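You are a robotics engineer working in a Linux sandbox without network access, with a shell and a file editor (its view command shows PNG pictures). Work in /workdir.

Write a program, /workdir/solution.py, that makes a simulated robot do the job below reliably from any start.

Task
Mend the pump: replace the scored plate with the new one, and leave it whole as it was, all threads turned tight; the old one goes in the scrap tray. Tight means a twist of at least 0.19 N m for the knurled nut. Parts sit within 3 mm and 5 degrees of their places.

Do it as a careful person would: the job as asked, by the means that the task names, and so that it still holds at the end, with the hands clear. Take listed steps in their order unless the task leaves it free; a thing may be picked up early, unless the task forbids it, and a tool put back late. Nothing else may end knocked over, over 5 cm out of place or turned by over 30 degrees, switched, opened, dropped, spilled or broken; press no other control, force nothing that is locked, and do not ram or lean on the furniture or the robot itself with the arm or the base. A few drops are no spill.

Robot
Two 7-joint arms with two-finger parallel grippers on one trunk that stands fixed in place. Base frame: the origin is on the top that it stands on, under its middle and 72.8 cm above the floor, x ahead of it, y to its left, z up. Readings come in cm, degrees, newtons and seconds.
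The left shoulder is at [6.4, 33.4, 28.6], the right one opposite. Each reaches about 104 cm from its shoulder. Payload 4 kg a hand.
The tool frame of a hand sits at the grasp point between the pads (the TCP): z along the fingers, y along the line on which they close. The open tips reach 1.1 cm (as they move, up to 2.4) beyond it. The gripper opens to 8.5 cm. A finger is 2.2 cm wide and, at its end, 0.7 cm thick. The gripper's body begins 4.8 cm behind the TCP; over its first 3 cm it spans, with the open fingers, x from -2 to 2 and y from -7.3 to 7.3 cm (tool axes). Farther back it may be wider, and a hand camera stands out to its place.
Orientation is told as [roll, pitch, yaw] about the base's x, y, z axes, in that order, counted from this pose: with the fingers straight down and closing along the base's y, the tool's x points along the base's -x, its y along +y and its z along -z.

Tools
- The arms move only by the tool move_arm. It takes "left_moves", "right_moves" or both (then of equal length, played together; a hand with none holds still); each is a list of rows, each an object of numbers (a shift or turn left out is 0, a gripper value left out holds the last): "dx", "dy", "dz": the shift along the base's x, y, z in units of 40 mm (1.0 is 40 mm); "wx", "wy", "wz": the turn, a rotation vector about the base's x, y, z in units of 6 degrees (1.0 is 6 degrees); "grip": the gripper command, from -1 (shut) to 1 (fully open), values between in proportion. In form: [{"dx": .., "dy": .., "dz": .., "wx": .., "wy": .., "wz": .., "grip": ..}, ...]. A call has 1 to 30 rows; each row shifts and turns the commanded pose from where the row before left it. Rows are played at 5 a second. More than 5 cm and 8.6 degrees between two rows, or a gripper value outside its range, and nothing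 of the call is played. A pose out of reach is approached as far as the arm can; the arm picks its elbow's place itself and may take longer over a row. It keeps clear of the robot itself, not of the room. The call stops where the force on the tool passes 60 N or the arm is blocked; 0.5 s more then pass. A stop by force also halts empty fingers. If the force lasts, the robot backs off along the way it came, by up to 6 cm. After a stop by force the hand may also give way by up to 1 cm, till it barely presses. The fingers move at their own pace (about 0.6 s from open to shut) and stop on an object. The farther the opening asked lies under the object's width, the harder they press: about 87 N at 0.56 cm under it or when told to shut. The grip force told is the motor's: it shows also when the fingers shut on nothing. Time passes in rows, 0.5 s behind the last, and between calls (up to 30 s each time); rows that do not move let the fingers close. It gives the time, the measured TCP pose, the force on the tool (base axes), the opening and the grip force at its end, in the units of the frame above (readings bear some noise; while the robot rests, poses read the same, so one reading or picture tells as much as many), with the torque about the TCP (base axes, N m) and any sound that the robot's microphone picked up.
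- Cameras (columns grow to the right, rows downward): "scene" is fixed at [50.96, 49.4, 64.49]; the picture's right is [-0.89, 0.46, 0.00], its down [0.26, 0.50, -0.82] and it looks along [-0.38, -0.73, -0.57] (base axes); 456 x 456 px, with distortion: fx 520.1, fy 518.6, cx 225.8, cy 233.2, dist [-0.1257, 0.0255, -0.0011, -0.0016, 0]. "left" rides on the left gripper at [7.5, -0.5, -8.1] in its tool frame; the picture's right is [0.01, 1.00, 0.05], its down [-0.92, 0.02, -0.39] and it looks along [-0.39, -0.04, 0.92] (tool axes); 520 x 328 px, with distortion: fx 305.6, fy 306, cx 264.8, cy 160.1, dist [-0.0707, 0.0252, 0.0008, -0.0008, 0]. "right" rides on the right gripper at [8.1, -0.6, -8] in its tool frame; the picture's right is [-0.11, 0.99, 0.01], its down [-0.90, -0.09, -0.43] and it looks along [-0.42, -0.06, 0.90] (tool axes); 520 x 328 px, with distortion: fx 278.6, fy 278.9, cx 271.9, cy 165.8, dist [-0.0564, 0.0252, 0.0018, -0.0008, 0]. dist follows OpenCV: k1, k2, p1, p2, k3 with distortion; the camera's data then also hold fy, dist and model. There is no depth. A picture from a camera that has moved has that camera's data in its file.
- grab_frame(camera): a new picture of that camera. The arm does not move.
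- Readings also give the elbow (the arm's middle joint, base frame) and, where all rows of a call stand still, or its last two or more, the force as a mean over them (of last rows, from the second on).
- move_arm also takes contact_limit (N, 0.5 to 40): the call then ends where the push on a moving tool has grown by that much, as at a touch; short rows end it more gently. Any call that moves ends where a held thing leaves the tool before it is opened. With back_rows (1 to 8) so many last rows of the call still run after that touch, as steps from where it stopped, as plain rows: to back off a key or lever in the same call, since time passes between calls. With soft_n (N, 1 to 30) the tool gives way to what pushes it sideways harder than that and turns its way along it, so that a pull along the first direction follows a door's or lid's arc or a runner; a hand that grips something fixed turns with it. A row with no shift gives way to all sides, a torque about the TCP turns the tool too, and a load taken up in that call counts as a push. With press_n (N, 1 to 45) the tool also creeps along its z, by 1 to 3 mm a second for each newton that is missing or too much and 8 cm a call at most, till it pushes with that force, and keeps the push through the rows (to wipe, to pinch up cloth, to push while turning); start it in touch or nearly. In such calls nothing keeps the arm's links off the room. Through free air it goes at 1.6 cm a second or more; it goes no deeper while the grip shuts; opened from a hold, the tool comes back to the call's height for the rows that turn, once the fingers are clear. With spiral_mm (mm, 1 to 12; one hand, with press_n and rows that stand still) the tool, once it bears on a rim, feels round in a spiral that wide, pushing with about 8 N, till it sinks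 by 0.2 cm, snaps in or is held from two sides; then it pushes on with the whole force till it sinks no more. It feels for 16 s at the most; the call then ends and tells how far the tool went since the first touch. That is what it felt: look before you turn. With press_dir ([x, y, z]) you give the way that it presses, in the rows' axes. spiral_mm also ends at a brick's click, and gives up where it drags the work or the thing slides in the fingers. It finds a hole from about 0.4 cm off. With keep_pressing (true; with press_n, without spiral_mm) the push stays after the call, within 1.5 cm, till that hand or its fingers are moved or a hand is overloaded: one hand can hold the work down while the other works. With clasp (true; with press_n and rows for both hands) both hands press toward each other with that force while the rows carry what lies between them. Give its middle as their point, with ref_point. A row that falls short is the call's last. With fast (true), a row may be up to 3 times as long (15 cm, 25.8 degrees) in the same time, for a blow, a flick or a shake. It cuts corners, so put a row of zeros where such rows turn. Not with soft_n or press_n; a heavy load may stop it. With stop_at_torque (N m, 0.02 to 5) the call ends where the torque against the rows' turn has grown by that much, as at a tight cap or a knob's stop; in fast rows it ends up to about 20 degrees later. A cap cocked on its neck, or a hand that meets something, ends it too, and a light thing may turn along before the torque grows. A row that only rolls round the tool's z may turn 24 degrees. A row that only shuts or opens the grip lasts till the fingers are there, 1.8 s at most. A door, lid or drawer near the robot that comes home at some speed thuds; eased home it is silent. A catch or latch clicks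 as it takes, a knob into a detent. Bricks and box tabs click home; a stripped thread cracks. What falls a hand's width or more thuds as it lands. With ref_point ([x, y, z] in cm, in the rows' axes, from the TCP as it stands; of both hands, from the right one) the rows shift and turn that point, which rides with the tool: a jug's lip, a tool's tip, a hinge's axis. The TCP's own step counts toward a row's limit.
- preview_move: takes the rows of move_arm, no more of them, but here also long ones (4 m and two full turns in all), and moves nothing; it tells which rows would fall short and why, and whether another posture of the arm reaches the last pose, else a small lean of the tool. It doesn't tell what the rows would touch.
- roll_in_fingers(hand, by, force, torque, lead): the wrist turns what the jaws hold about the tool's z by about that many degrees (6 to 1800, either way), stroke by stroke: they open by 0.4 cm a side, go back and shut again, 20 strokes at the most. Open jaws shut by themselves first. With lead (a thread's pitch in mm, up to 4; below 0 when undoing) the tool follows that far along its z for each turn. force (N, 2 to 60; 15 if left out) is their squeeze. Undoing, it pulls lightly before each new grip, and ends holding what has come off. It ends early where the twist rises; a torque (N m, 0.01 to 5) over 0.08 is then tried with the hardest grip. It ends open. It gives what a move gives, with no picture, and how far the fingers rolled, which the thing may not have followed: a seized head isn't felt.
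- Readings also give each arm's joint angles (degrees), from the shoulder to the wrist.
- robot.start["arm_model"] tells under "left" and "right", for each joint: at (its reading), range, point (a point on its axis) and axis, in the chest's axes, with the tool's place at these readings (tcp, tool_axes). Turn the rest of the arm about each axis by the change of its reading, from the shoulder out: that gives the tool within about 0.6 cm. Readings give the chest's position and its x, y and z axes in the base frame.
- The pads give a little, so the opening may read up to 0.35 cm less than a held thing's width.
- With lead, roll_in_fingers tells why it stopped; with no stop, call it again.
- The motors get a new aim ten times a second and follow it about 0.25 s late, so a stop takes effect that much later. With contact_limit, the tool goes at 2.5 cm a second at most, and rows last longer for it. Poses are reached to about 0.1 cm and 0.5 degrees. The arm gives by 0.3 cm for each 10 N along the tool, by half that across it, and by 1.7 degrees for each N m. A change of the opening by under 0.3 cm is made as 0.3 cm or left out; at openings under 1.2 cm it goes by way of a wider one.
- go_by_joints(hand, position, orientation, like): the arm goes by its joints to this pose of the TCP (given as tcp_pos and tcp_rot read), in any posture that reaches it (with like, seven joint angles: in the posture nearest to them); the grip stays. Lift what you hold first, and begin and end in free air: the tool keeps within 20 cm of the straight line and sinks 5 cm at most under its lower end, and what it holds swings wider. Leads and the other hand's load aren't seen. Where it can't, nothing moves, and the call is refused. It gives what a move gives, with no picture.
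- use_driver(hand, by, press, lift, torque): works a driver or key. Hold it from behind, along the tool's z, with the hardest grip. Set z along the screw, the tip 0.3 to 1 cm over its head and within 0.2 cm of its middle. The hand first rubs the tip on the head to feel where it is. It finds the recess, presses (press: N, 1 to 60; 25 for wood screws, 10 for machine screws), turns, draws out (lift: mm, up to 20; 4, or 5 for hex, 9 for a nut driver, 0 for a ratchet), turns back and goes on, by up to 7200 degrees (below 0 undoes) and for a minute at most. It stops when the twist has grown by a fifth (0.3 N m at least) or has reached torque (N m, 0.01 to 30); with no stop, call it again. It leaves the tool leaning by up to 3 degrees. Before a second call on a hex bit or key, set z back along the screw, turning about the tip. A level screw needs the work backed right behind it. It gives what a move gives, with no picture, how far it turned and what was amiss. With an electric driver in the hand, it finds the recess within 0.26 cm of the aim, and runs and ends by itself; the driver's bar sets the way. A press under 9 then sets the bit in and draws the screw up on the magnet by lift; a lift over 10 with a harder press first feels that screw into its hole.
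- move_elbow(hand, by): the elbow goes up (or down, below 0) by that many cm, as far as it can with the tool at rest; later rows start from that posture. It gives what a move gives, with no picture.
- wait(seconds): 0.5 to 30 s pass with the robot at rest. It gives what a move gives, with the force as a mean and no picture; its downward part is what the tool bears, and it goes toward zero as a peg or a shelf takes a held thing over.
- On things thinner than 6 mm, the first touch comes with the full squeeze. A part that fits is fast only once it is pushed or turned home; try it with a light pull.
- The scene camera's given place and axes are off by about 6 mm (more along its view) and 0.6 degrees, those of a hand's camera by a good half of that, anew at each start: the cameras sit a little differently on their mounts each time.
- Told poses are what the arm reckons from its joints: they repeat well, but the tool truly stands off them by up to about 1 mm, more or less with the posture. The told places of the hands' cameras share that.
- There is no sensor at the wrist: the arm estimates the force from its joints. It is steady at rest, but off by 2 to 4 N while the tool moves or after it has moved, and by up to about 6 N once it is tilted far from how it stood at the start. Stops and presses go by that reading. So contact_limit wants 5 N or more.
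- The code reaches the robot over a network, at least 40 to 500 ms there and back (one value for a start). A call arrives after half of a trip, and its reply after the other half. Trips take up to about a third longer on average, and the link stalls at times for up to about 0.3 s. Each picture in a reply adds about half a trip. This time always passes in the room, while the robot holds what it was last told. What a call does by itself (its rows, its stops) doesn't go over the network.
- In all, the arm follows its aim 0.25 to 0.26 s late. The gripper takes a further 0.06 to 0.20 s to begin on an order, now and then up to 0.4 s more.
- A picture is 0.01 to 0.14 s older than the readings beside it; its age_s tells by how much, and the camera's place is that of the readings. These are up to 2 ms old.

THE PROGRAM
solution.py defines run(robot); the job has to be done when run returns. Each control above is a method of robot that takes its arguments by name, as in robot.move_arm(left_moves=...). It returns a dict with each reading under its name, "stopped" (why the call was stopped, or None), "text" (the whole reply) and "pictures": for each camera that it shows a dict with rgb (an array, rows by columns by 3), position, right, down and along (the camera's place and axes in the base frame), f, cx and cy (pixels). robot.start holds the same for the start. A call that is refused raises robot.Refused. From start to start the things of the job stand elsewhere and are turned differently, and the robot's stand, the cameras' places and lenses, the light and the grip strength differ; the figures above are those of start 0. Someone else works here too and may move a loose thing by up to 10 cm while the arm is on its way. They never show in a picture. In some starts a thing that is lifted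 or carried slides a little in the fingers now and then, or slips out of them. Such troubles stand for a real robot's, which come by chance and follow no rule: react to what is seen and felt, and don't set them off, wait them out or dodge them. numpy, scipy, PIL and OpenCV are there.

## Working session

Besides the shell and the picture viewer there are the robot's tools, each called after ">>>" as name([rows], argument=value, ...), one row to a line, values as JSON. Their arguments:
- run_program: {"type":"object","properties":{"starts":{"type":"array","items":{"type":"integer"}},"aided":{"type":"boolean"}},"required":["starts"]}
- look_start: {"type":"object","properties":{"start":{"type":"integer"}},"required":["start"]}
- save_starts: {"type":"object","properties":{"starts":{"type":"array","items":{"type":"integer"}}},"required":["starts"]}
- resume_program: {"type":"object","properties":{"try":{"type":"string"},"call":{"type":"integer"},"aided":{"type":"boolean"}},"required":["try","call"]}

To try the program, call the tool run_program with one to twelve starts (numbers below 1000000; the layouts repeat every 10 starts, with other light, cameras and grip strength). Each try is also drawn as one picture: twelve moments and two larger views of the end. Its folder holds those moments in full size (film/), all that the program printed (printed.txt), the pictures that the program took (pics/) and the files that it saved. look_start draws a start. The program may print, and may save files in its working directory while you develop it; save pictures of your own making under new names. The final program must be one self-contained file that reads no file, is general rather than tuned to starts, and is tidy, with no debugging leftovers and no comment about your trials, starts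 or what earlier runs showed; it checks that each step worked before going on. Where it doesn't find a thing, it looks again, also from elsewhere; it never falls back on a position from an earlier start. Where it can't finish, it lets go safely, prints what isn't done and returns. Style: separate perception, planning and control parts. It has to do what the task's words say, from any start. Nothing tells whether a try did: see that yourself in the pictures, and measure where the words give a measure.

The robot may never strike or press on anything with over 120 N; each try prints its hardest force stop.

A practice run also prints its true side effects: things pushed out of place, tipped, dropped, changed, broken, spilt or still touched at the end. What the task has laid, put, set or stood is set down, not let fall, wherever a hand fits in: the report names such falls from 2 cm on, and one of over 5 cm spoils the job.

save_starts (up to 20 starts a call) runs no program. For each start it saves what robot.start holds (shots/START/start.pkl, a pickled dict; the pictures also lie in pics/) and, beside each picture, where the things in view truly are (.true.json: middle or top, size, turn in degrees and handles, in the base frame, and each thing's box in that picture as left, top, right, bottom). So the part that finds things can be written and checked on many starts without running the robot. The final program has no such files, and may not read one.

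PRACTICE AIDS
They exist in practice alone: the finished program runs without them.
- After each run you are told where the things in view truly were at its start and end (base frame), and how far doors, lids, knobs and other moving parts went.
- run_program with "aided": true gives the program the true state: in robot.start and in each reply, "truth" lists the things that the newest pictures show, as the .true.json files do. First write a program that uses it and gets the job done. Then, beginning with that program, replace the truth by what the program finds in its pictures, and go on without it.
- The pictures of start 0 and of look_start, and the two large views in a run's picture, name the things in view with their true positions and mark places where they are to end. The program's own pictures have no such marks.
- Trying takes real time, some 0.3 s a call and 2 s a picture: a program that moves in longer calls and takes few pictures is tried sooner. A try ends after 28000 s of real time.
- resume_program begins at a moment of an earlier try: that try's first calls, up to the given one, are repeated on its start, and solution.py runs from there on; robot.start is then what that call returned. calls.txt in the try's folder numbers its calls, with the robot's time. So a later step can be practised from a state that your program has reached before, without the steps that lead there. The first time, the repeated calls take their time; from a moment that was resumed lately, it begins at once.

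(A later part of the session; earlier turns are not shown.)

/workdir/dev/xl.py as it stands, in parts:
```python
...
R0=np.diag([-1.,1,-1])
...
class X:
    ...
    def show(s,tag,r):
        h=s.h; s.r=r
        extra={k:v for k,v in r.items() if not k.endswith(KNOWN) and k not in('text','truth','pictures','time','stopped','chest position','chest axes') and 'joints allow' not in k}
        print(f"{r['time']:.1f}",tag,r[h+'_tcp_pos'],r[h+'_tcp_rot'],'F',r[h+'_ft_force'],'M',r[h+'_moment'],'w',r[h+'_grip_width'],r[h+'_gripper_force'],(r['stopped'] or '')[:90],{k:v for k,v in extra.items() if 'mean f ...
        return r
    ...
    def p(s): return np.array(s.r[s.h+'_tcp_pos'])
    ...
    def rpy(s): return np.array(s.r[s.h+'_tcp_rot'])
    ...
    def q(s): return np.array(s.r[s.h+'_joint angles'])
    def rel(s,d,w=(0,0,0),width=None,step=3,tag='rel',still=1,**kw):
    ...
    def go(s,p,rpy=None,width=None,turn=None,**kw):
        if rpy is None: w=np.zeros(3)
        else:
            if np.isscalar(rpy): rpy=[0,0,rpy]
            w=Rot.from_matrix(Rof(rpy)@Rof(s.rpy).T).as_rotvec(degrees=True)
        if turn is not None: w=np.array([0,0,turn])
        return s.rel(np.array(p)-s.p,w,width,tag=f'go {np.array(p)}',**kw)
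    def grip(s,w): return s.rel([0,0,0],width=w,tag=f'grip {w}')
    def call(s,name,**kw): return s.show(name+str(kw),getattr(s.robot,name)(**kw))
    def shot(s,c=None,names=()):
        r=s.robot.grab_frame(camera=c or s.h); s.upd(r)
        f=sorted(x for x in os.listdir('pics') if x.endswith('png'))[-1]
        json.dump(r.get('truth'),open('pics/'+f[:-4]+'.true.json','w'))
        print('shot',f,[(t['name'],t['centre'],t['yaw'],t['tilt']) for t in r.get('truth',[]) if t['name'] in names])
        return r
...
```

View /workdir/dev/a.png

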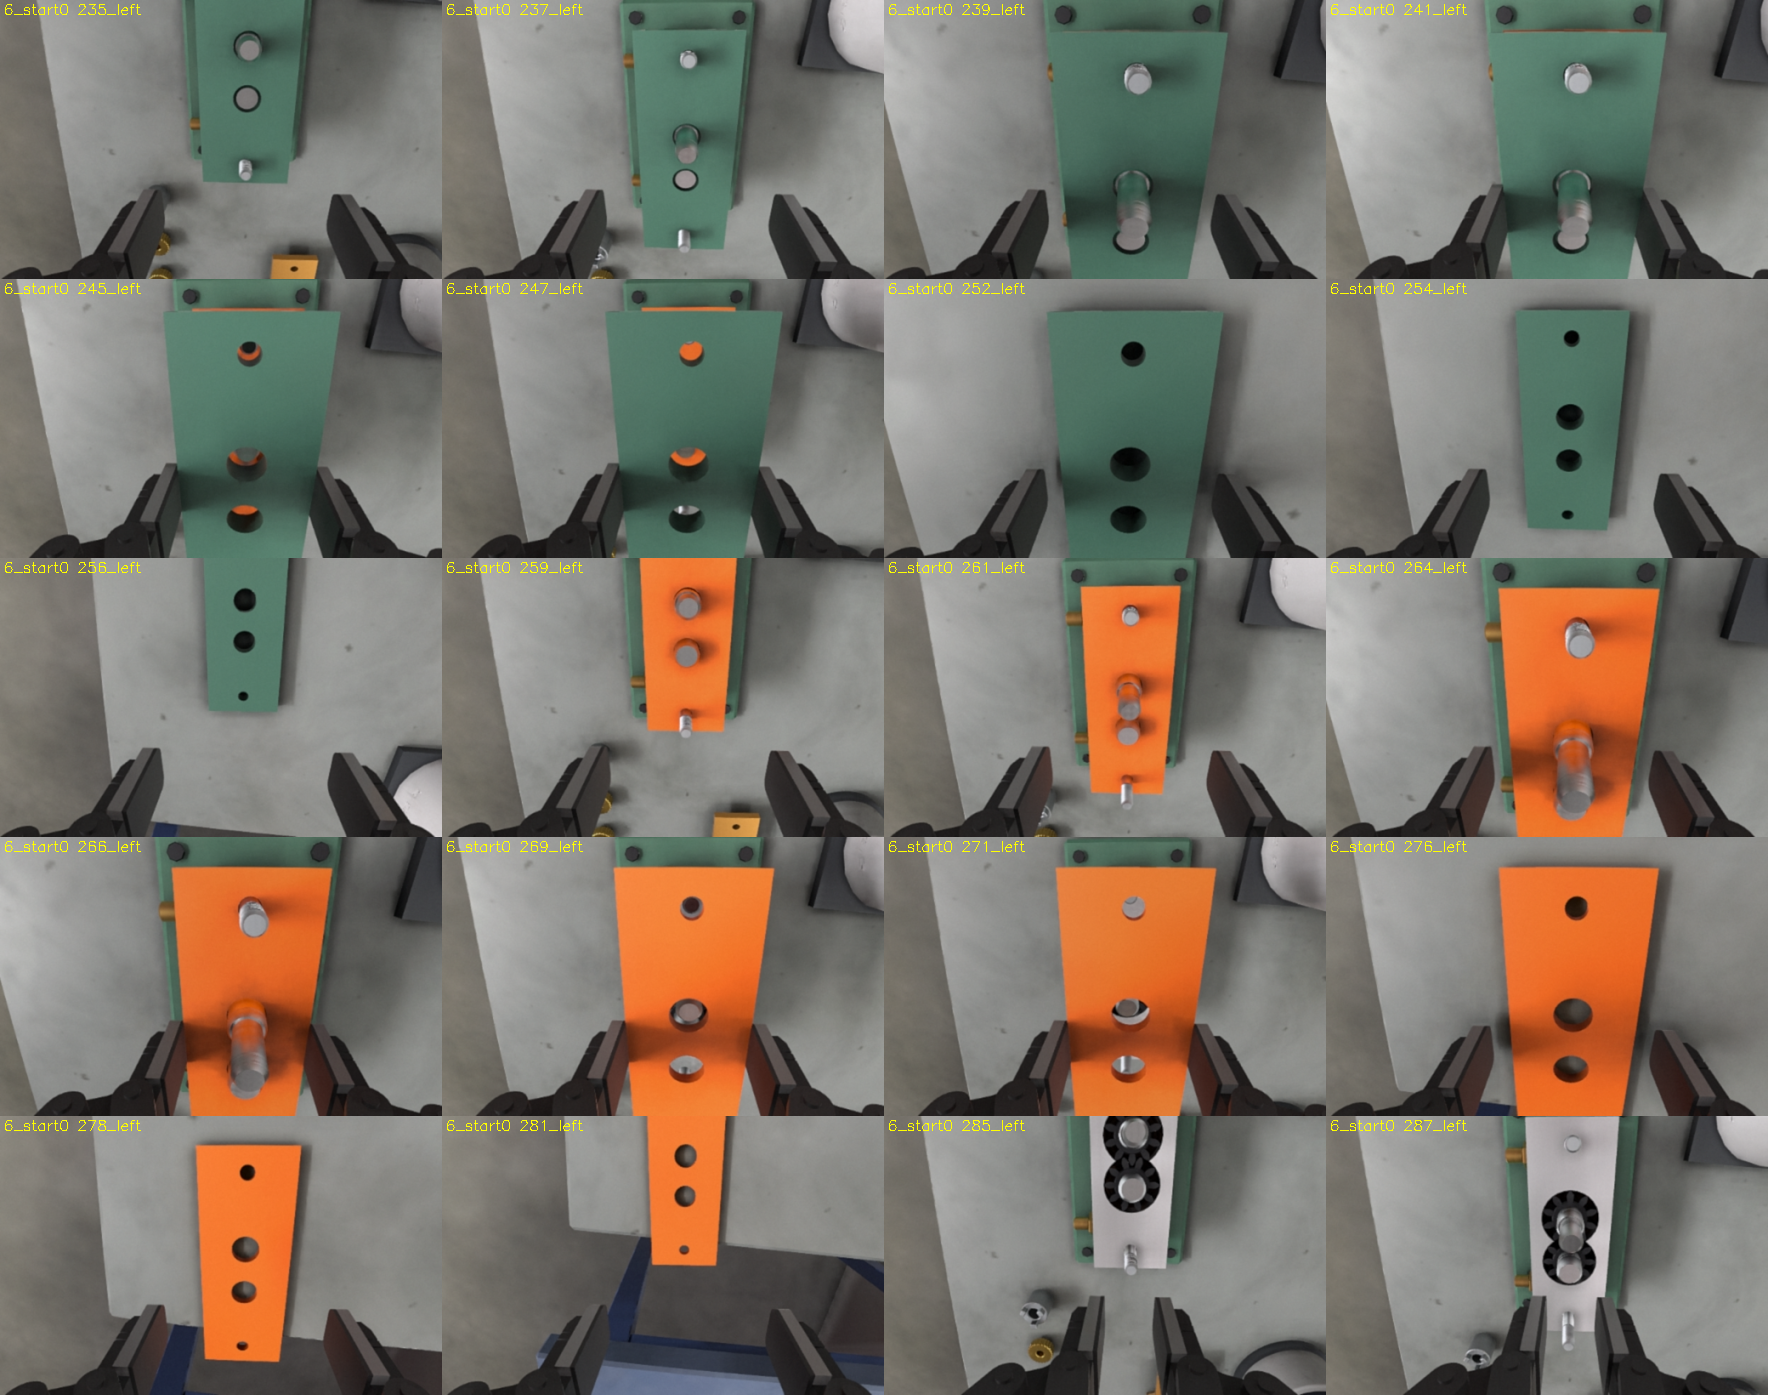

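View /workdir/dev/b.png

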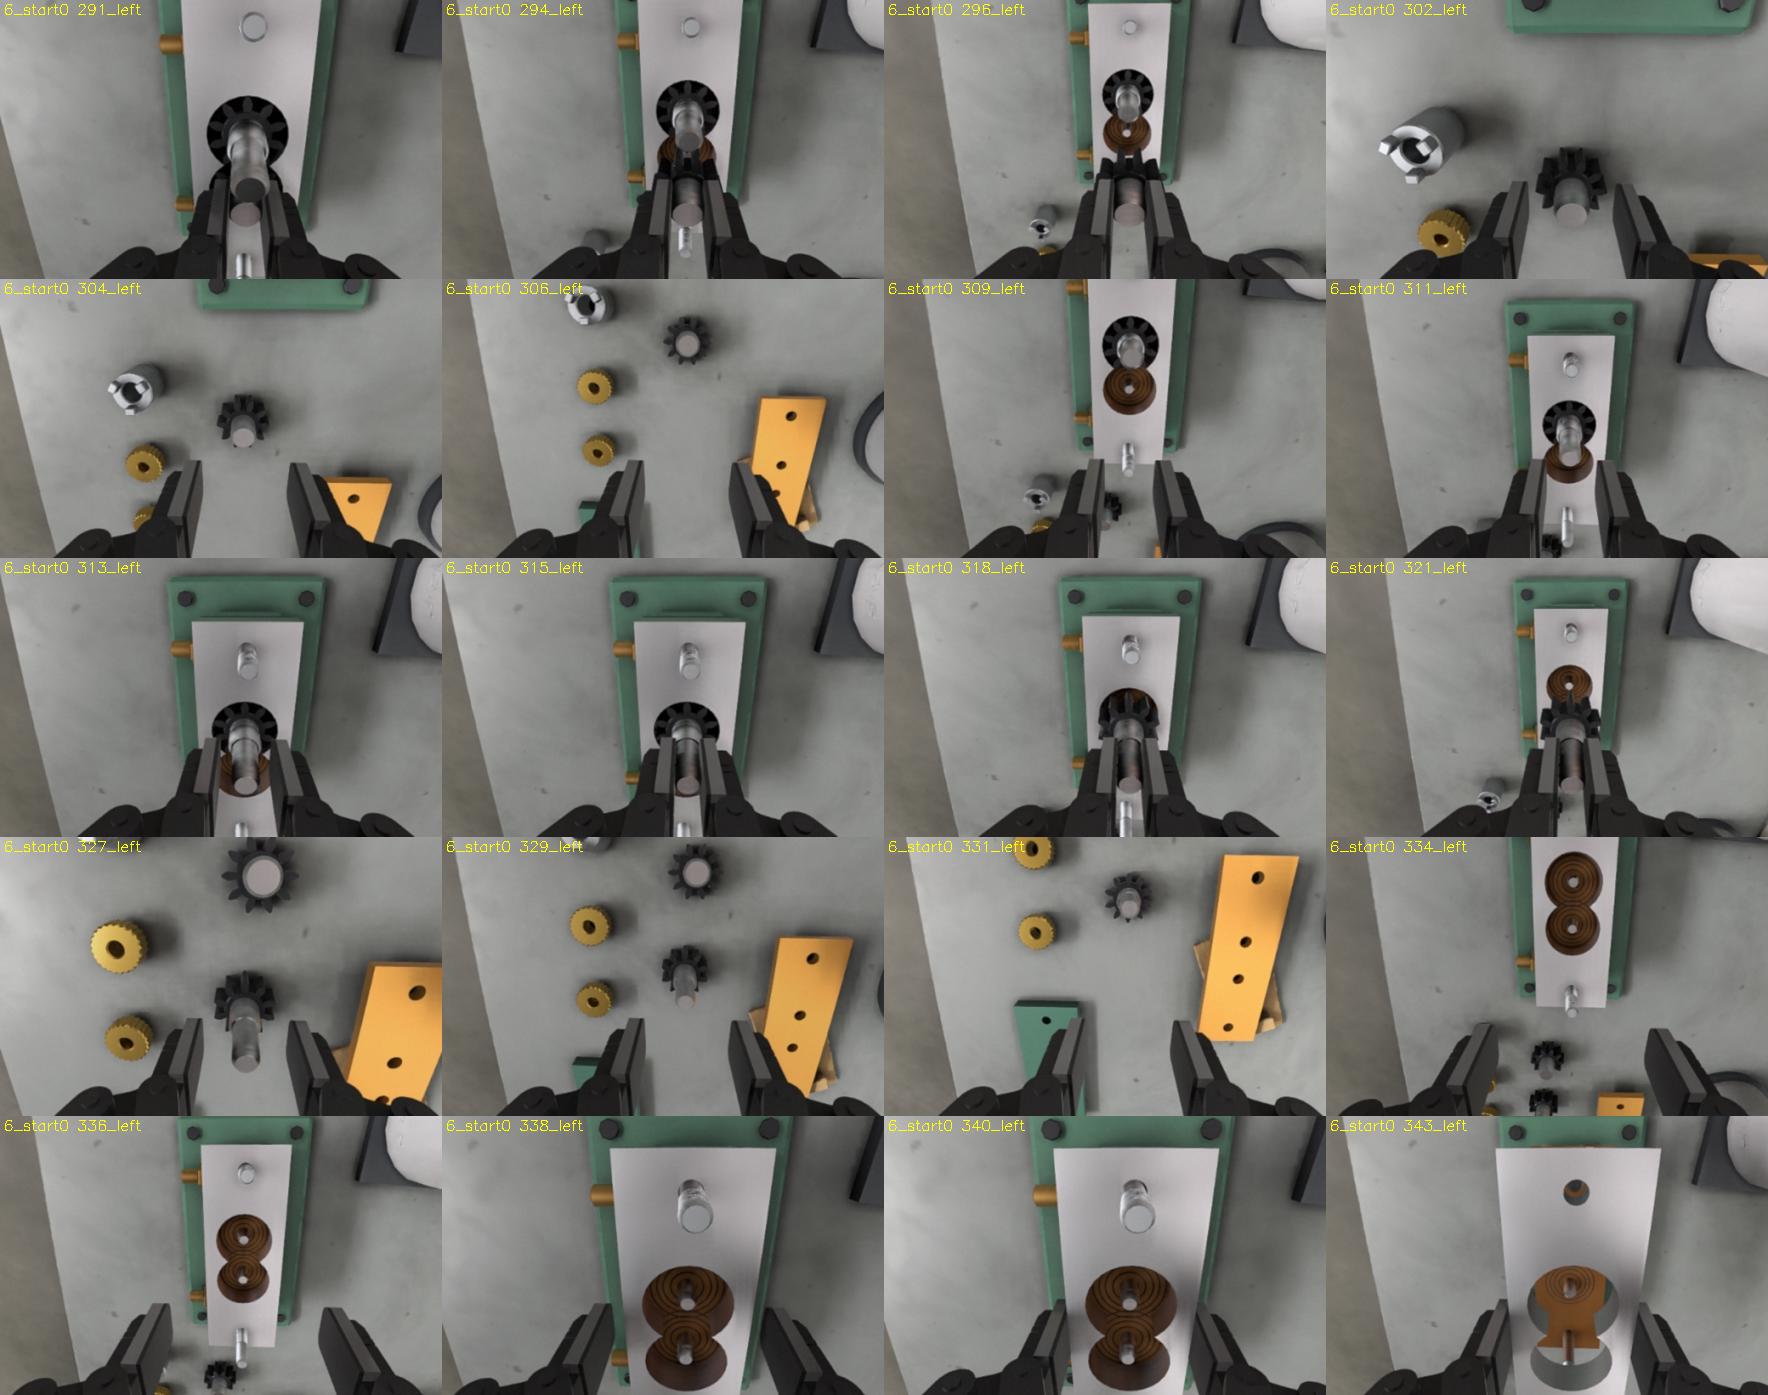

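```bash
cd /workdir; ls -l --time-style=full-iso runs/006_start0/pics/*_left.png | awk '{print $7,$9}' | sed -n '1,12p;50,53p'; ls -l --time-style=full-iso runs/006_start0/ ; grep -v "^shot.*\[\]$" runs/006_start0/printed.txt | grep -v " go " | cut -c1-330  | head -100 | awk 'NR==6 || (NR>=17 && NR<=55)'
```

```text
00:00:00.000000000 runs/006_start0/pics/155_left.png
00:00:00.000000000 runs/006_start0/pics/157_left.png
00:00:00.000000000 runs/006_start0/pics/162_left.png
00:00:00.000000000 runs/006_start0/pics/164_left.png
00:00:00.000000000 runs/006_start0/pics/166_left.png
00:00:00.000000000 runs/006_start0/pics/170_left.png
00:00:00.000000000 runs/006_start0/pics/172_left.png
00:00:00.000000000 runs/006_start0/pics/219_left.png
00:00:00.000000000 runs/006_start0/pics/222_left.png
00:00:00.000000000 runs/006_start0/pics/228_left.png
00:00:00.000000000 runs/006_start0/pics/230_left.png
00:00:00.000000000 runs/006_start0/pics/232_left.png
00:00:00.000000000 runs/006_start0/pics/336_left.png
00:00:00.000000000 runs/006_start0/pics/338_left.png
00:00:00.000000000 runs/006_start0/pics/340_left.png
00:00:00.000000000 runs/006_start0/pics/343_left.png
total 1120
-rw-r--r-- 1 agent agent    6331 1970-01-01 00:00:00.000000000 +0000 calls.txt
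drwxr-xr-x 2 agent agent    4096 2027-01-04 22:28:18.187861080 +0000 film
-rw-r--r-- 1 agent agent 1098035 1970-01-01 00:00:00.000000000 +0000 film.png
drwxr-xr-x 2 agent agent    4096 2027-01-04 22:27:51.143862235 +0000 pics
-rw-r--r-- 1 agent agent   19076 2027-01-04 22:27:51.147862235 +0000 printed.txt
-rw-r--r-- 1 agent agent    1869 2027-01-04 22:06:55.256637436 +0000 solution.py
253.5 roll -135 [20.49, -28.78, 9.59] [0.3, 0.1, 34.7] F [0.3, -0.5, 0.0] M [0.03, -0.05, -0.02] w 3.84 0.0  {'left hand out of reach, approached as far as the arm can': "row 4 (row 4: the arm would meet the robot's body; short by 0.0 cm and 18.0 degrees)"}
273.5 roll -270 [20.58, -28.8, 9.73] [0.2, -0.1, 34.6] F [1.7, 0.1, -0.9] M [0.13, 0.21, -0.15] w 3.84 0.1  
[ 56.8  66.9 -58.8  55.8  52.9  80.3  42.7]
274.9 grip 2.45 [20.56, -28.79, 9.74] [0.3, -0.1, 34.7] F [1.5, 0.3, -0.2] M [0.1, 0.17, -0.15] w 2.71 32.2  
279.8 roll 270 [20.53, -28.82, 9.82] [0.1, -0.2, -55.2] F [0.3, 1.0, -0.7] M [-0.05, -0.15, -0.12] w 2.71 31.3  
281.1 grip 3.8 [20.53, -28.83, 9.82] [0.1, -0.2, -55.3] F [0.2, 0.2, -0.5] M [-0.06, -0.13, -0.15] w 3.84 0.1  
285.9 roll -270 [20.54, -28.78, 9.85] [0.3, -0.1, 34.6] F [0.4, 0.1, -1.3] M [0.13, -0.06, -0.04] w 3.84 0.1  
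[ 57.9  65.1 -53.9  55.7  48.3  78.4  44.6]
287.4 grip 2.45 [20.53, -28.79, 9.84] [0.3, -0.1, 34.7] F [0.2, -0.6, -0.5] M [0.21, -0.1, -0.04] w 2.71 24.7  
292.3 roll 270 [20.51, -28.8, 9.94] [0.0, -0.1, -55.1] F [2.0, 1.7, -1.4] M [-0.05, -0.04, -0.03] w 2.71 24.7  
293.6 grip 3.8 [20.5, -28.81, 9.95] [0.0, -0.1, -55.2] F [-0.1, 1.3, -1.3] M [-0.03, -0.15, -0.02] w 3.84 0.6  
298.5 roll -270 [20.52, -28.8, 9.93] [0.1, -0.1, 34.7] F [-0.5, -1.9, -1.6] M [0.33, -0.13, 0.01] w 3.84 0.1  
[ 59.6  62.8 -47.1  56.   42.3  75.9  46.9]
299.8 grip 2.45 [20.5, -28.79, 10.07] [0.1, -0.2, 34.6] F [-0.1, 0.9, 1.1] M [0.08, -0.11, 0.01] w 2.71 24.7  
304.7 roll 270 [20.49, -28.82, 10.15] [0.1, 0.0, -55.3] F [0.1, 0.7, -1.3] M [0.04, -0.26, 0.03] w 2.71 24.3  
306.0 grip 3.8 [20.49, -28.82, 10.15] [0.1, 0.0, -55.3] F [-0.3, 0.0, -1.1] M [0.06, -0.26, 0.01] w 3.84 0.1  
310.9 roll -270 [20.55, -28.8, 10.1] [-0.1, -0.1, 34.6] F [0.6, 0.3, -1.2] M [-0.04, -0.08, -0.07] w 3.84 0.0  
[ 57.7  64.8 -54.2  56.2  48.7  78.3  44.3]
312.2 grip 2.45 [20.5, -28.79, 10.14] [-0.1, -0.1, 34.6] F [1.1, 1.0, -0.9] M [-0.11, -0.01, -0.03] w 2.71 31.8  
317.0 roll 270 [20.48, -28.79, 10.2] [0.1, -0.1, -55.2] F [-0.1, 1.3, -0.8] M [0.0, -0.27, -0.12] w 2.71 31.8  
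318.3 grip 3.8 [20.48, -28.79, 10.21] [0.1, -0.1, -55.2] F [-0.5, 0.8, -0.4] M [0.02, -0.14, -0.13] w 3.84 0.1  
323.2 roll -270 [20.52, -28.76, 10.2] [0.3, 0.1, 34.4] F [-0.9, 0.8, -0.5] M [-0.03, -0.25, -0.07] w 3.84 0.0  
[ 58.8  63.4 -49.6  55.7  44.   77.   46.6]
324.7 grip 2.45 [20.54, -28.76, 10.24] [0.3, 0.1, 34.6] F [-0.5, 0.7, -0.9] M [-0.02, -0.19, -0.05] w 2.71 24.7  
329.6 roll 270 [20.51, -28.81, 10.36] [0.1, -0.1, -55.2] F [-0.2, -0.2, -0.8] M [0.1, -0.22, -0.02] w 2.71 24.7  
331.1 grip 3.8 [20.52, -28.81, 10.36] [0.1, -0.1, -55.2] F [-0.9, -0.8, -0.5] M [0.14, -0.23, -0.04] w 3.84 0.0  
335.9 roll -270 [20.49, -28.79, 10.42] [0.3, 0.1, 34.6] F [1.8, 0.4, -0.3] M [-0.1, 0.12, -0.06] w 3.84 0.0  
[ 57.6  65.1 -55.3  55.5  49.1  79.3  44.3]
337.3 grip 2.45 [20.5, -28.81, 10.38] [0.3, 0.1, 34.7] F [2.1, -0.2, -0.7] M [-0.02, 0.14, -0.03] w 2.71 31.6  
342.2 roll 270 [20.48, -28.79, 10.47] [0.1, -0.2, -55.4] F [0.6, 0.6, -1.3] M [0.0, -0.16, 0.05] w 2.71 32.6  
343.6 grip 3.8 [20.48, -28.77, 10.47] [0.1, -0.2, -55.5] F [0.5, 0.9, -1.4] M [-0.17, -0.02, 0.02] w 3.84 0.1  
348.6 roll -270 [20.51, -28.82, 10.44] [0.1, -0.2, 34.5] F [0.0, -0.7, 0.8] M [0.09, -0.1, 0.12] w 3.84 0.0  
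[ 59.7  62.6 -47.3  55.5  42.2  76.6  47.3]
349.9 grip 2.45 [20.52, -28.79, 10.57] [0.2, -0.2, 34.7] F [-0.5, 0.1, 0.3] M [0.15, -0.08, 0.11] w 2.71 24.6  
354.8 roll 270 [20.47, -28.8, 10.62] [0.2, -0.1, -55.4] F [0.5, -1.6, 0.0] M [0.22, -0.05, -0.05] w 2.71 25.0  
355.9 rel [20.47, -28.81, 10.92] [0.2, -0.1, -55.5] F [0.5, -1.2, -1.7] M [0.17, -0.04, -0.14] w 2.71 24.5  
357.6 rel [20.52, -28.76, 12.98] [0.2, -0.1, -55.5] F [0.4, -0.2, -3.7] M [0.05, -0.03, -0.06] w 2.71 23.9  
shot 219_left.png [('knurled nut', [20.5, -28.8, 10.8], 156.0, 0), ('knurled nut', [28.0, -2.0, -0.1], 35.0, 0)]
360.5 roll -135 [20.52, -28.76, 12.95] [0.3, -0.1, 169.7] F [1.1, -1.2, -2.2] M [0.33, -0.01, -0.04] w 2.71 24.9  
370.6 rel [27.97, 3.94, 2.11] [0.1, -0.2, 94.0] F [0.7, -0.2, 1.1] M [-0.02, 0.04, -0.05] w 2.71 24.4 stopped in row 7 (left hand): the force on the tool changed by as much as was asked; the c 
```

```bash
cd /workdir; cat > solution.py <<'EOF'
import sys; sys.path.insert(0,'/workdir/dev')
from xl import *
TZ=-0.82
def run(robot):
    x=X(robot,'left')
    C=np.array([20.1,-22.85]); t0=time.time()
    def down(z,lim=6): 
        r=x.rel([0,0,z-x.p[2]],contact_limit=lim,step=0.3); print(time.time()-t0); return r
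    # clearance of the case on the studs
    for d in ([0.1,0],[0.2,0],[0.3,0],[0,0.15],[0,-0.15],[0,0.25],[-0.2,0]):
        x.go([*(C+d),10.9],94); x.go([*(C+d),10.9],94); down(9.5); x.shot(names=['gear case']); x.go([*x.p[:2],10.9],94)
    x.go([*C,10.9],94); down(5.3); x.grip(6.8); x.shot(names=['gear case']); x.go([*C,14],94)
    x.go([21.09,0.96,14],94,width=3); x.go([21.09,0.96,5.2],94); x.go([21.09,0.96,5.2],94); x.grip(0.9); x.go([21.09,0.96,16],94); x.go([20.2,-24.3,16],94); x.go([20.2,-24.3,11.6],94); x.shot(names=['drive gear'])
    for d in ([0.1,0],[0.2,0],[0,0.15],[0,-0.15],[0,0.25]):
        x.go([20.2+d[0],-24.3+d[1],11.6],94); x.go([20.2+d[0],-24.3+d[1],11.6],94); down(10); x.shot(names=['drive gear']); x.go([*x.p[:2],11.6],94)
    x.go([20.2,-24.3,11.6],94); down(9); x.grip(2.2); x.shot(names=['drive gear']); x.go([20.2,-24.3,15],94)
    x.go([21.02,-6.05,15],94,width=3); x.go([21.02,-6.05,3.45],94); x.go([21.02,-6.05,3.45],94); x.grip(1.3); x.go([21.02,-6.05,15],94); x.go([20,-21.35,15],94); x.go([20,-21.35,9.9],94); x.shot(names=['idler gear'])
    for a in (4,8,12,18):
        x.go([20,-21.35,9.9],94+a); x.go([20,-21.35,9.9],94+a); down(8.5); x.shot(names=['idler gear','drive gear']); x.go([*x.p[:2],9.9],94+a)
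    x.go([20,-21.35,9.9],94); down(7.3); x.shot(names=['idler gear','drive gear'])
EOF
```

```text
(no output)
```

>>> resume_program(try="runs/006_start0", call=300, aided=true)

```text
start 0: the program ran to its end; ended at 622 s after 109 calls; force stops 0; side effects: gp idler is still touched; picture: runs/007_start0/film.png
truly, at the start (base frame, cm): new plate middle [12.1, 4.6, 1.0], turned 94.0 degrees; gear case middle [20.1, -22.9, 4.2], turned 94.0 degrees; idler gear middle [20.0, -21.4, 5.1], turned 112.0 degrees; seal plate middle [20.1, -22.9, 5.3], turned 94.0 degrees; pump cover middle [20.1, -22.9, 6.2], turned 94.0 degrees; shaft coupling middle [20.2, -24.3, 8.4], turned 94.0 degrees; knurled nut middle [20.5, -28.8, 7.7], turned 158.0 degrees; knurled nut middle [19.7, -16.9, 7.7], turned -59.0 degrees; scored plate middle [20.1, -22.9, 3.1], turned 94.0 degrees; scrap tray top [3.7, -57.5, -0.5], turned 59.0 degrees; pump base middle [20.1, -22.9, 3.7], turned 94.0 degrees
truly, at the end (base frame, cm): new plate middle [12.1, 4.6, 1.0], turned 94.0 degrees; gear case middle [20.1, -22.9, 4.2], turned 94.0 degrees; drive gear middle [20.2, -24.4, 6.3], turned 94.0 degrees; idler gear middle [20.0, -21.5, 6.6], turned 113.0 degrees; pump cover middle [27.0, 18.0, -0.3], turned 94.0 degrees; shaft coupling middle [28.0, -8.1, 0.8], turned 94.0 degrees; knurled nut middle [28.0, 4.0, -0.1], turned -54.0 degrees; knurled nut middle [28.0, -2.0, -0.1], turned 35.0 degrees; scored plate middle [20.1, -22.9, 3.1], turned 94.0 degrees; pump base middle [20.1, -22.9, 3.7], turned 94.0 degrees; plate rest middle [10.6, 7.6, -0.1], turned 117.0 degrees; pump leaflet middle [-17.8, -22.9, 12.5], turned 88.0 degrees; scrap tray middle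 [3.7, -57.5, 0.8], turned 59.0 degrees
.0] M [0.01, 0.02, 0.05] w 1.56 24.9  
605.4 go [ 20.   -21.35   9.9 ] [19.99, -21.35, 9.89] [0.0, 0.0, 101.9] F [0.5, 0.0, -3.1] M [0.01, 0.02, 0.05] w 1.56 24.4  
606.9 rel [20.01, -21.35, 9.33] [0.1, 0.1, 101.9] F [-0.4, -0.2, -0.2] M [0.1, -0.11, -0.04] w 1.56 24.3 stopped in row 4 (left hand): the force on the tool changed by as much as was asked; the c 
163.3790786266327
shot 442_left.png [('drive gear', [20.2, -24.4, 6.3], 94.0, 0), ('idler gear', [20.0, -21.4, 6.6], 120.0, 0)]
608.3 go [ 20.01 -21.35   9.9 ] [20.02, -21.33, 9.89] [0.0, 0.0, 101.9] F [0.0, -0.6, -3.1] M [0.12, -0.06, -0.18] w 1.56 24.9  
609.4 go [ 20.   -21.35   9.9 ] [20.03, -21.36, 9.91] [0.1, 0.1, 106.2] F [0.1, -0.2, -3.1] M [0.19, -0.08, -0.05] w 1.56 24.5  
610.5 go [ 20.   -21.35   9.9 ] [20.0, -21.36, 9.87] [0.1, 0.0, 106.2] F [0.0, -0.1, -3.1] M [0.18, -0.09, -0.06] w 1.56 24.9  
612.0 rel [19.95, -21.34, 9.32] [0.1, 0.1, 106.2] F [0.2, -0.7, -0.2] M [0.22, -0.16, 0.06] w 1.56 24.8 stopped in row 4 (left hand): the force on the tool changed by as much as was asked; the c 
172.36395287513733
shot 448_left.png [('drive gear', [20.2, -24.4, 6.3], 94.0, 0), ('idler gear', [20.0, -21.4, 6.6], 125.0, 1)]
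613.3 go [ 19.95 -21.34   9.9 ] [19.92, -21.28, 9.92] [-0.3, -0.3, 105.7] F [1.0, -0.5, -3.6] M [0.21, -0.09, 0.05] w 1.56 24.4  
614.4 go [ 20.   -21.35   9.9 ] [20.03, -21.43, 9.92] [0.4, 0.3, 112.0] F [-0.2, -0.8, -2.7] M [0.27, -0.18, -0.07] w 1.56 25.0  
615.5 go [ 20.   -21.35   9.9 ] [19.99, -21.3, 9.89] [-0.3, -0.2, 112.0] F [-0.3, -0.4, -2.8] M [0.15, -0.23, -0.09] w 1.56 24.8  
617.0 rel [20.0, -21.35, 9.32] [-0.3, -0.2, 112.0] F [-0.5, -0.4, -0.2] M [0.16, -0.22, -0.04] w 1.56 24.7 stopped in row 4 (left hand): the force on the tool changed by as much as was asked; the c 
181.7232804298401
shot 453_left.png [('drive gear', [20.2, -24.4, 6.3], 94.0, 0), ('idler gear', [20.0, -21.4, 6.6], 130.0, 1)]
618.3 go [ 20.   -21.35   9.9 ] [20.02, -21.27, 9.92] [0.1, 0.1, 112.0] F [-1.3, -1.0, -2.7] M [0.17, -0.36, -0.17] w 1.56 24.3  
619.8 go [ 20.   -21.35   9.9 ] [19.98, -21.41, 9.88] [0.1, 0.1, 94.0] F [1.2, -0.3, -1.9] M [0.11, 0.0, -0.17] w 1.56 25.5  
621.2 rel [19.96, -21.48, 9.31] [0.1, 0.1, 94.1] F [-0.1, -0.2, 0.9] M [0.01, -0.29, -0.04] w 1.56 24.7 stopped in row 4 (left hand): the force on the tool changed by as much as was asked; the c 
190.31266164779663
shot 457_left.png [('drive gear', [20.2, -24.4, 6.3], 94.0, 0), ('idler gear', [20.0, -21.5, 6.6], 113.0, 1)]
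```

```bash
cd /workdir; grep -v "^shot.*\[\]$" runs/007_start0/printed.txt | grep -v " go " | cut -c1-140; ls -l --time-style=full-iso runs/007_start0/
```

```text
501.2 rel [20.14, -22.85, 9.54] [0.1, 0.1, 94.0] F [-0.3, -1.1, -2.6] M [0.25, -0.26, -0.02] w 5.16 34.1  
5.732936382293701
shot 348_left.png [('gear case', [20.2, -22.9, 8.1], 94.0, 0)]
506.4 rel [20.33, -22.88, 10.49] [-0.2, -0.2, 94.0] F [0.4, -0.8, -1.8] M [0.19, -0.21, -0.09] w 5.16 35.1 stopped in row 4 (left hand): the
13.674955129623413
shot 353_left.png [('gear case', [20.3, -22.9, 9.0], 94.0, 0)]
511.3 rel [20.48, -22.9, 10.5] [0.5, 0.0, 94.0] F [0.9, -0.4, -1.9] M [0.0, -0.12, 0.0] w 5.16 34.8 stopped in row 4 (left hand): the force 
21.900228023529053
shot 358_left.png [('gear case', [20.5, -22.9, 9.0], 94.0, 1)]
516.7 rel [20.14, -22.8, 9.59] [-0.1, 0.0, 94.1] F [-1.3, -3.2, -2.7] M [0.01, -0.19, 0.03] w 5.16 34.4  
30.35962986946106
shot 363_left.png [('gear case', [20.2, -22.8, 8.1], 94.0, 0)]
521.8 rel [20.07, -23.02, 10.5] [0.1, 0.2, 94.0] F [-1.2, 0.5, -1.6] M [0.0, -0.34, 0.11] w 5.16 34.6 stopped in row 4 (left hand): the forc
38.41154503822327
shot 369_left.png [('gear case', [20.1, -23.0, 9.0], 94.0, 0)]
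526.8 rel [20.09, -22.68, 10.49] [-0.1, -0.1, 93.9] F [1.5, -0.5, -2.6] M [0.12, 0.1, 0.01] w 5.16 34.4 stopped in row 4 (left hand): the fo
46.001927852630615
shot 374_left.png [('gear case', [20.1, -22.7, 9.0], 94.0, 0)]
531.8 rel [19.93, -22.93, 10.5] [0.3, 0.1, 94.2] F [-1.1, 0.9, -1.7] M [0.06, -0.3, -0.02] w 5.16 34.4 stopped in row 4 (left hand): the for
53.597623348236084
shot 379_left.png [('gear case', [19.9, -23.0, 9.0], 94.0, 0)]
537.0 rel [20.08, -22.9, 8.66] [-0.4, -0.1, 93.7] F [0.2, -1.3, -2.4] M [0.29, -0.01, 0.01] w 5.16 34.8 stopped in row 10 (left hand): the f
61.267263889312744
538.2 grip 6.8 [20.07, -22.89, 8.66] [-0.4, -0.1, 93.7] F [0.4, -0.3, -0.4] M [0.16, 0.02, 0.0] w 6.84 0.1  
shot 384_left.png [('gear case', [20.1, -22.9, 4.2], 94.0, 0)]
546.3 grip 0.9 [21.13, 0.89, 5.21] [-0.4, 0.3, 93.6] F [0.2, 0.0, -1.5] M [0.11, -0.06, -0.07] w 1.15 39.4  
shot 394_left.png [('drive gear', [20.2, -24.3, 8.4], 94.0, 1)]
556.5 rel [20.27, -24.36, 10.07] [0.2, -0.2, 94.1] F [0.0, -1.2, -1.1] M [0.44, -0.09, -0.11] w 1.15 39.5  
84.17029190063477
shot 398_left.png [('drive gear', [20.3, -24.3, 6.9], 94.0, 1)]
561.6 rel [20.41, -24.34, 11.06] [-0.3, 0.1, 94.1] F [-0.9, 0.6, 1.1] M [0.13, -0.26, -0.16] w 1.15 38.9 stopped in row 4 (left hand): the f
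93.12495613098145
shot 403_left.png [('drive gear', [20.4, -24.3, 7.9], 94.0, 0)]
566.9 rel [20.16, -24.19, 10.8] [-0.3, 0.2, 93.6] F [-0.9, -2.0, -0.6] M [0.12, -0.18, -0.02] w 1.15 39.0 stopped in row 5 (left hand): the 
101.93253374099731
shot 408_left.png [('drive gear', [20.2, -24.2, 7.7], 94.0, 0)]
572.5 rel [20.18, -24.42, 9.94] [-0.3, -0.1, 94.1] F [1.4, 1.5, -1.1] M [0.37, -0.05, 0.18] w 1.15 39.9  
111.8753604888916
shot 413_left.png [('drive gear', [20.2, -24.4, 6.7], 94.0, 1)]
577.7 rel [20.23, -24.11, 10.87] [0.0, 0.0, 94.2] F [-0.3, -0.1, 0.4] M [0.06, -0.13, 0.06] w 1.15 39.6 stopped in row 5 (left hand): the fo
120.4714367389679
shot 418_left.png [('drive gear', [20.2, -24.1, 7.7], 94.0, 1)]
582.9 rel [20.19, -24.38, 9.49] [0.0, -0.1, 94.2] F [-1.1, -0.3, -0.8] M [0.24, -0.36, -0.08] w 1.15 38.9 stopped in row 10 (left hand): the
131.1424379348755
584.2 grip 2.2 [20.18, -24.38, 9.49] [0.0, -0.1, 94.2] F [-1.2, -0.8, -1.1] M [0.25, -0.35, -0.09] w 2.21 0.0  
shot 424_left.png [('drive gear', [20.2, -24.4, 6.3], 94.0, 0)]
592.3 grip 1.3 [21.09, -6.06, 3.51] [0.0, 0.0, 94.2] F [-1.2, -0.2, -1.1] M [0.09, -0.28, 0.07] w 1.56 24.8  
shot 433_left.png [('idler gear', [20.0, -21.3, 7.2], 112.0, 0)]
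601.8 rel [19.96, -21.31, 8.51] [0.0, 0.0, 97.8] F [0.7, -1.3, -1.3] M [0.18, 0.03, 0.04] w 1.56 25.0  
153.90451550483704
shot 437_left.png [('drive gear', [20.2, -24.4, 6.3], 94.0, 0), ('idler gear', [20.0, -21.3, 5.8], 116.0, 0)]
606.9 rel [20.01, -21.35, 9.33] [0.1, 0.1, 101.9] F [-0.4, -0.2, -0.2] M [0.1, -0.11, -0.04] w 1.56 24.3 stopped in row 4 (left hand): the f
163.3790786266327
shot 442_left.png [('drive gear', [20.2, -24.4, 6.3], 94.0, 0), ('idler gear', [20.0, -21.4, 6.6], 120.0, 0)]
612.0 rel [19.95, -21.34, 9.32] [0.1, 0.1, 106.2] F [0.2, -0.7, -0.2] M [0.22, -0.16, 0.06] w 1.56 24.8 stopped in row 4 (left hand): the fo
172.36395287513733
shot 448_left.png [('drive gear', [20.2, -24.4, 6.3], 94.0, 0), ('idler gear', [20.0, -21.4, 6.6], 125.0, 1)]
617.0 rel [20.0, -21.35, 9.32] [-0.3, -0.2, 112.0] F [-0.5, -0.4, -0.2] M [0.16, -0.22, -0.04] w 1.56 24.7 stopped in row 4 (left hand): the
181.7232804298401
shot 453_left.png [('drive gear', [20.2, -24.4, 6.3], 94.0, 0), ('idler gear', [20.0, -21.4, 6.6], 130.0, 1)]
621.2 rel [19.96, -21.48, 9.31] [0.1, 0.1, 94.1] F [-0.1, -0.2, 0.9] M [0.01, -0.29, -0.04] w 1.56 24.7 stopped in row 4 (left hand): the fo
190.31266164779663
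shot 457_left.png [('drive gear', [20.2, -24.4, 6.3], 94.0, 0), ('idler gear', [20.0, -21.5, 6.6], 113.0, 1)]
total 1120
-rw-r--r-- 1 agent agent    8616 1970-01-01 00:00:00.000000000 +0000 calls.txt
drwxr-xr-x 2 agent agent    4096 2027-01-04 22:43:17.048241610 +0000 film
-rw-r--r-- 1 agent agent 1103864 1970-01-01 00:00:00.000000000 +0000 film.png
drwxr-xr-x 2 agent agent    4096 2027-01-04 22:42:27.164243742 +0000 pics
-rw-r--r-- 1 agent agent   13927 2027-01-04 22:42:27.170795194 +0000 printed.txt
-rw-r--r-- 1 agent agent    1607 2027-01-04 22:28:54.289116657 +0000 solution.py
```

```bash
cd /workdir; cat > solution.py <<'EOF'
import sys; sys.path.insert(0,'/workdir/dev')
from xl import *
import re
B={'left':np.array([6,33.]),'right':np.array([6,-33.])}
wrap=lambda a:(a+180)%360-180
def fk(m,chest,q):
    T=np.eye(4)
    for a,p,ax,v in zip(m['at'],m['point'],m['axis'],q):
        R=Rot.from_rotvec(np.array(ax)*(v-a),degrees=True).as_matrix(); S=np.eye(4); S[:3,:3]=R; S[:3,3]=p-R@p; T=T@S
    return T[:3,:3]@m['tcp']+T[:3,3]+chest, T[:3,:3]@np.array(m['tool_axes']).T
def run(robot):
    t0=time.time()
    x=X(robot,'left'); r=robot.start
    mv={}; tw={}
    for h in B:
        p=np.array(r[h+'_tcp_pos']); v=p[:2]-B[h]; az=np.degrees(np.arctan2(v[1],v[0])); rr=np.linalg.norm(v)
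        g=np.r_[B[h]+v/rr*min(rr,42),42]; t=wrap(180-az); tw[h]=np.sign(t); d=g-p
        mv[h+'_moves']=[dict(dx=d[0]/24,dy=d[1]/24,dz=d[2]/24,wz=(135*tw[h]-t)/36)]*6+[dict(dx=0)]
    x.show('up',robot.move_arm(**mv))
    for k in range(4):
        x.shot('left'); x.shot('right')
        if k<3: x.show('turn',robot.move_arm(**{h+'_moves':[dict(wz=-tw[h]*3)]*5+[dict(dx=0)] for h in B}))
    x.show('turn',robot.move_arm(**{h+'_moves':[dict(wz=tw[h]*3.75)]*6+[dict(dx=0)] for h in B}))
    x.shot('scene')
    pump=np.array(x.truth['pump cover']['centre'])
    idle=min(B,key=lambda h:np.linalg.norm(pump[:2]-B[h])); work='left' if idle=='right' else 'right'
    m=robot.start['arm_model'][idle]; q=np.array(x.r[idle+'_joint angles']); print(idle,q,m['axis'][0],x.r[work+'_joint angles'])
    like=[q[0],-8,0,40,0,60,0]
    p,R=fk(m,robot.start['chest position'],like)
    x.h=idle
    try:
        x.call('go_by_joints',hand=idle,position=p.round(2).tolist(),orientation=Rot.from_matrix(R@R0).as_euler('xyz',degrees=True).round(2).tolist(),like=like); print(x.q)
    except robot.Refused as e: print('refused',e)
    x.shot('scene')
    x.h=work
    print('real',time.time()-t0)
    if abs(pump[1]+22.9)>0.3: return
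    # positioning test
    x.go([30,-5,20],120)
    rng=np.random.default_rng(0); aim=np.array([30,-5,20.])
    for k in range(6):
        d=np.array([30,-5,18])+rng.uniform(-4,4,3)-aim; aim+=d
        x.rel(d,tag=f'aim {aim}'); goal=aim.copy()
        for j in range(3):
            e=goal-x.p; aim+=e; x.rel(e,still=0,tag=f'   err {e}')
        print('   final',goal-x.p)
    # self-collision envelope
    def probe(p0,p1,yaw):
        d0=np.array([25,0,p0[2]])-x.p; d1=np.array(p0)-[25,0,p0[2]]; d=(np.array(p1)-p0); n=27
        w=(yaw-x.rpy[2])
        rows=[dict(dx=d0[0]/4,dy=d0[1]/4,dz=d0[2]/4,wz=w/6),dict(dx=d1[0]/4,dy=d1[1]/4)]+[dict(dx=d[0]/4/n,dy=d[1]/4/n)]*n
        t=robot.preview_move(left_moves=rows)['text']
        k=re.search(r'\(row (\d+): ([^;]*);',t)
        print('probe',p0,p1,'heading',wrap(yaw+180),(np.array(p0)+d*(int(k[1])-2)/n,k[1],k[2]) if k else t)
    for z in (3,12,25):
        for yaw in (0,45,90,135,180,225):
            probe([20,-33,z],[9.2,-33,z],yaw) if yaw else probe([26,-33,z],[15.2,-33,z],yaw)
            probe([20,0,z],[3.8,0,z],yaw)
    for z in (3,12,25):
        for yaw in (0,90,180):
            probe([6,-14,z],[6,-30.2,z],yaw)
            probe([16,-14,z],[-5.6,-14,z],yaw)
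    print('real',time.time()-t0)
EOF
```

```text
(no output)
```

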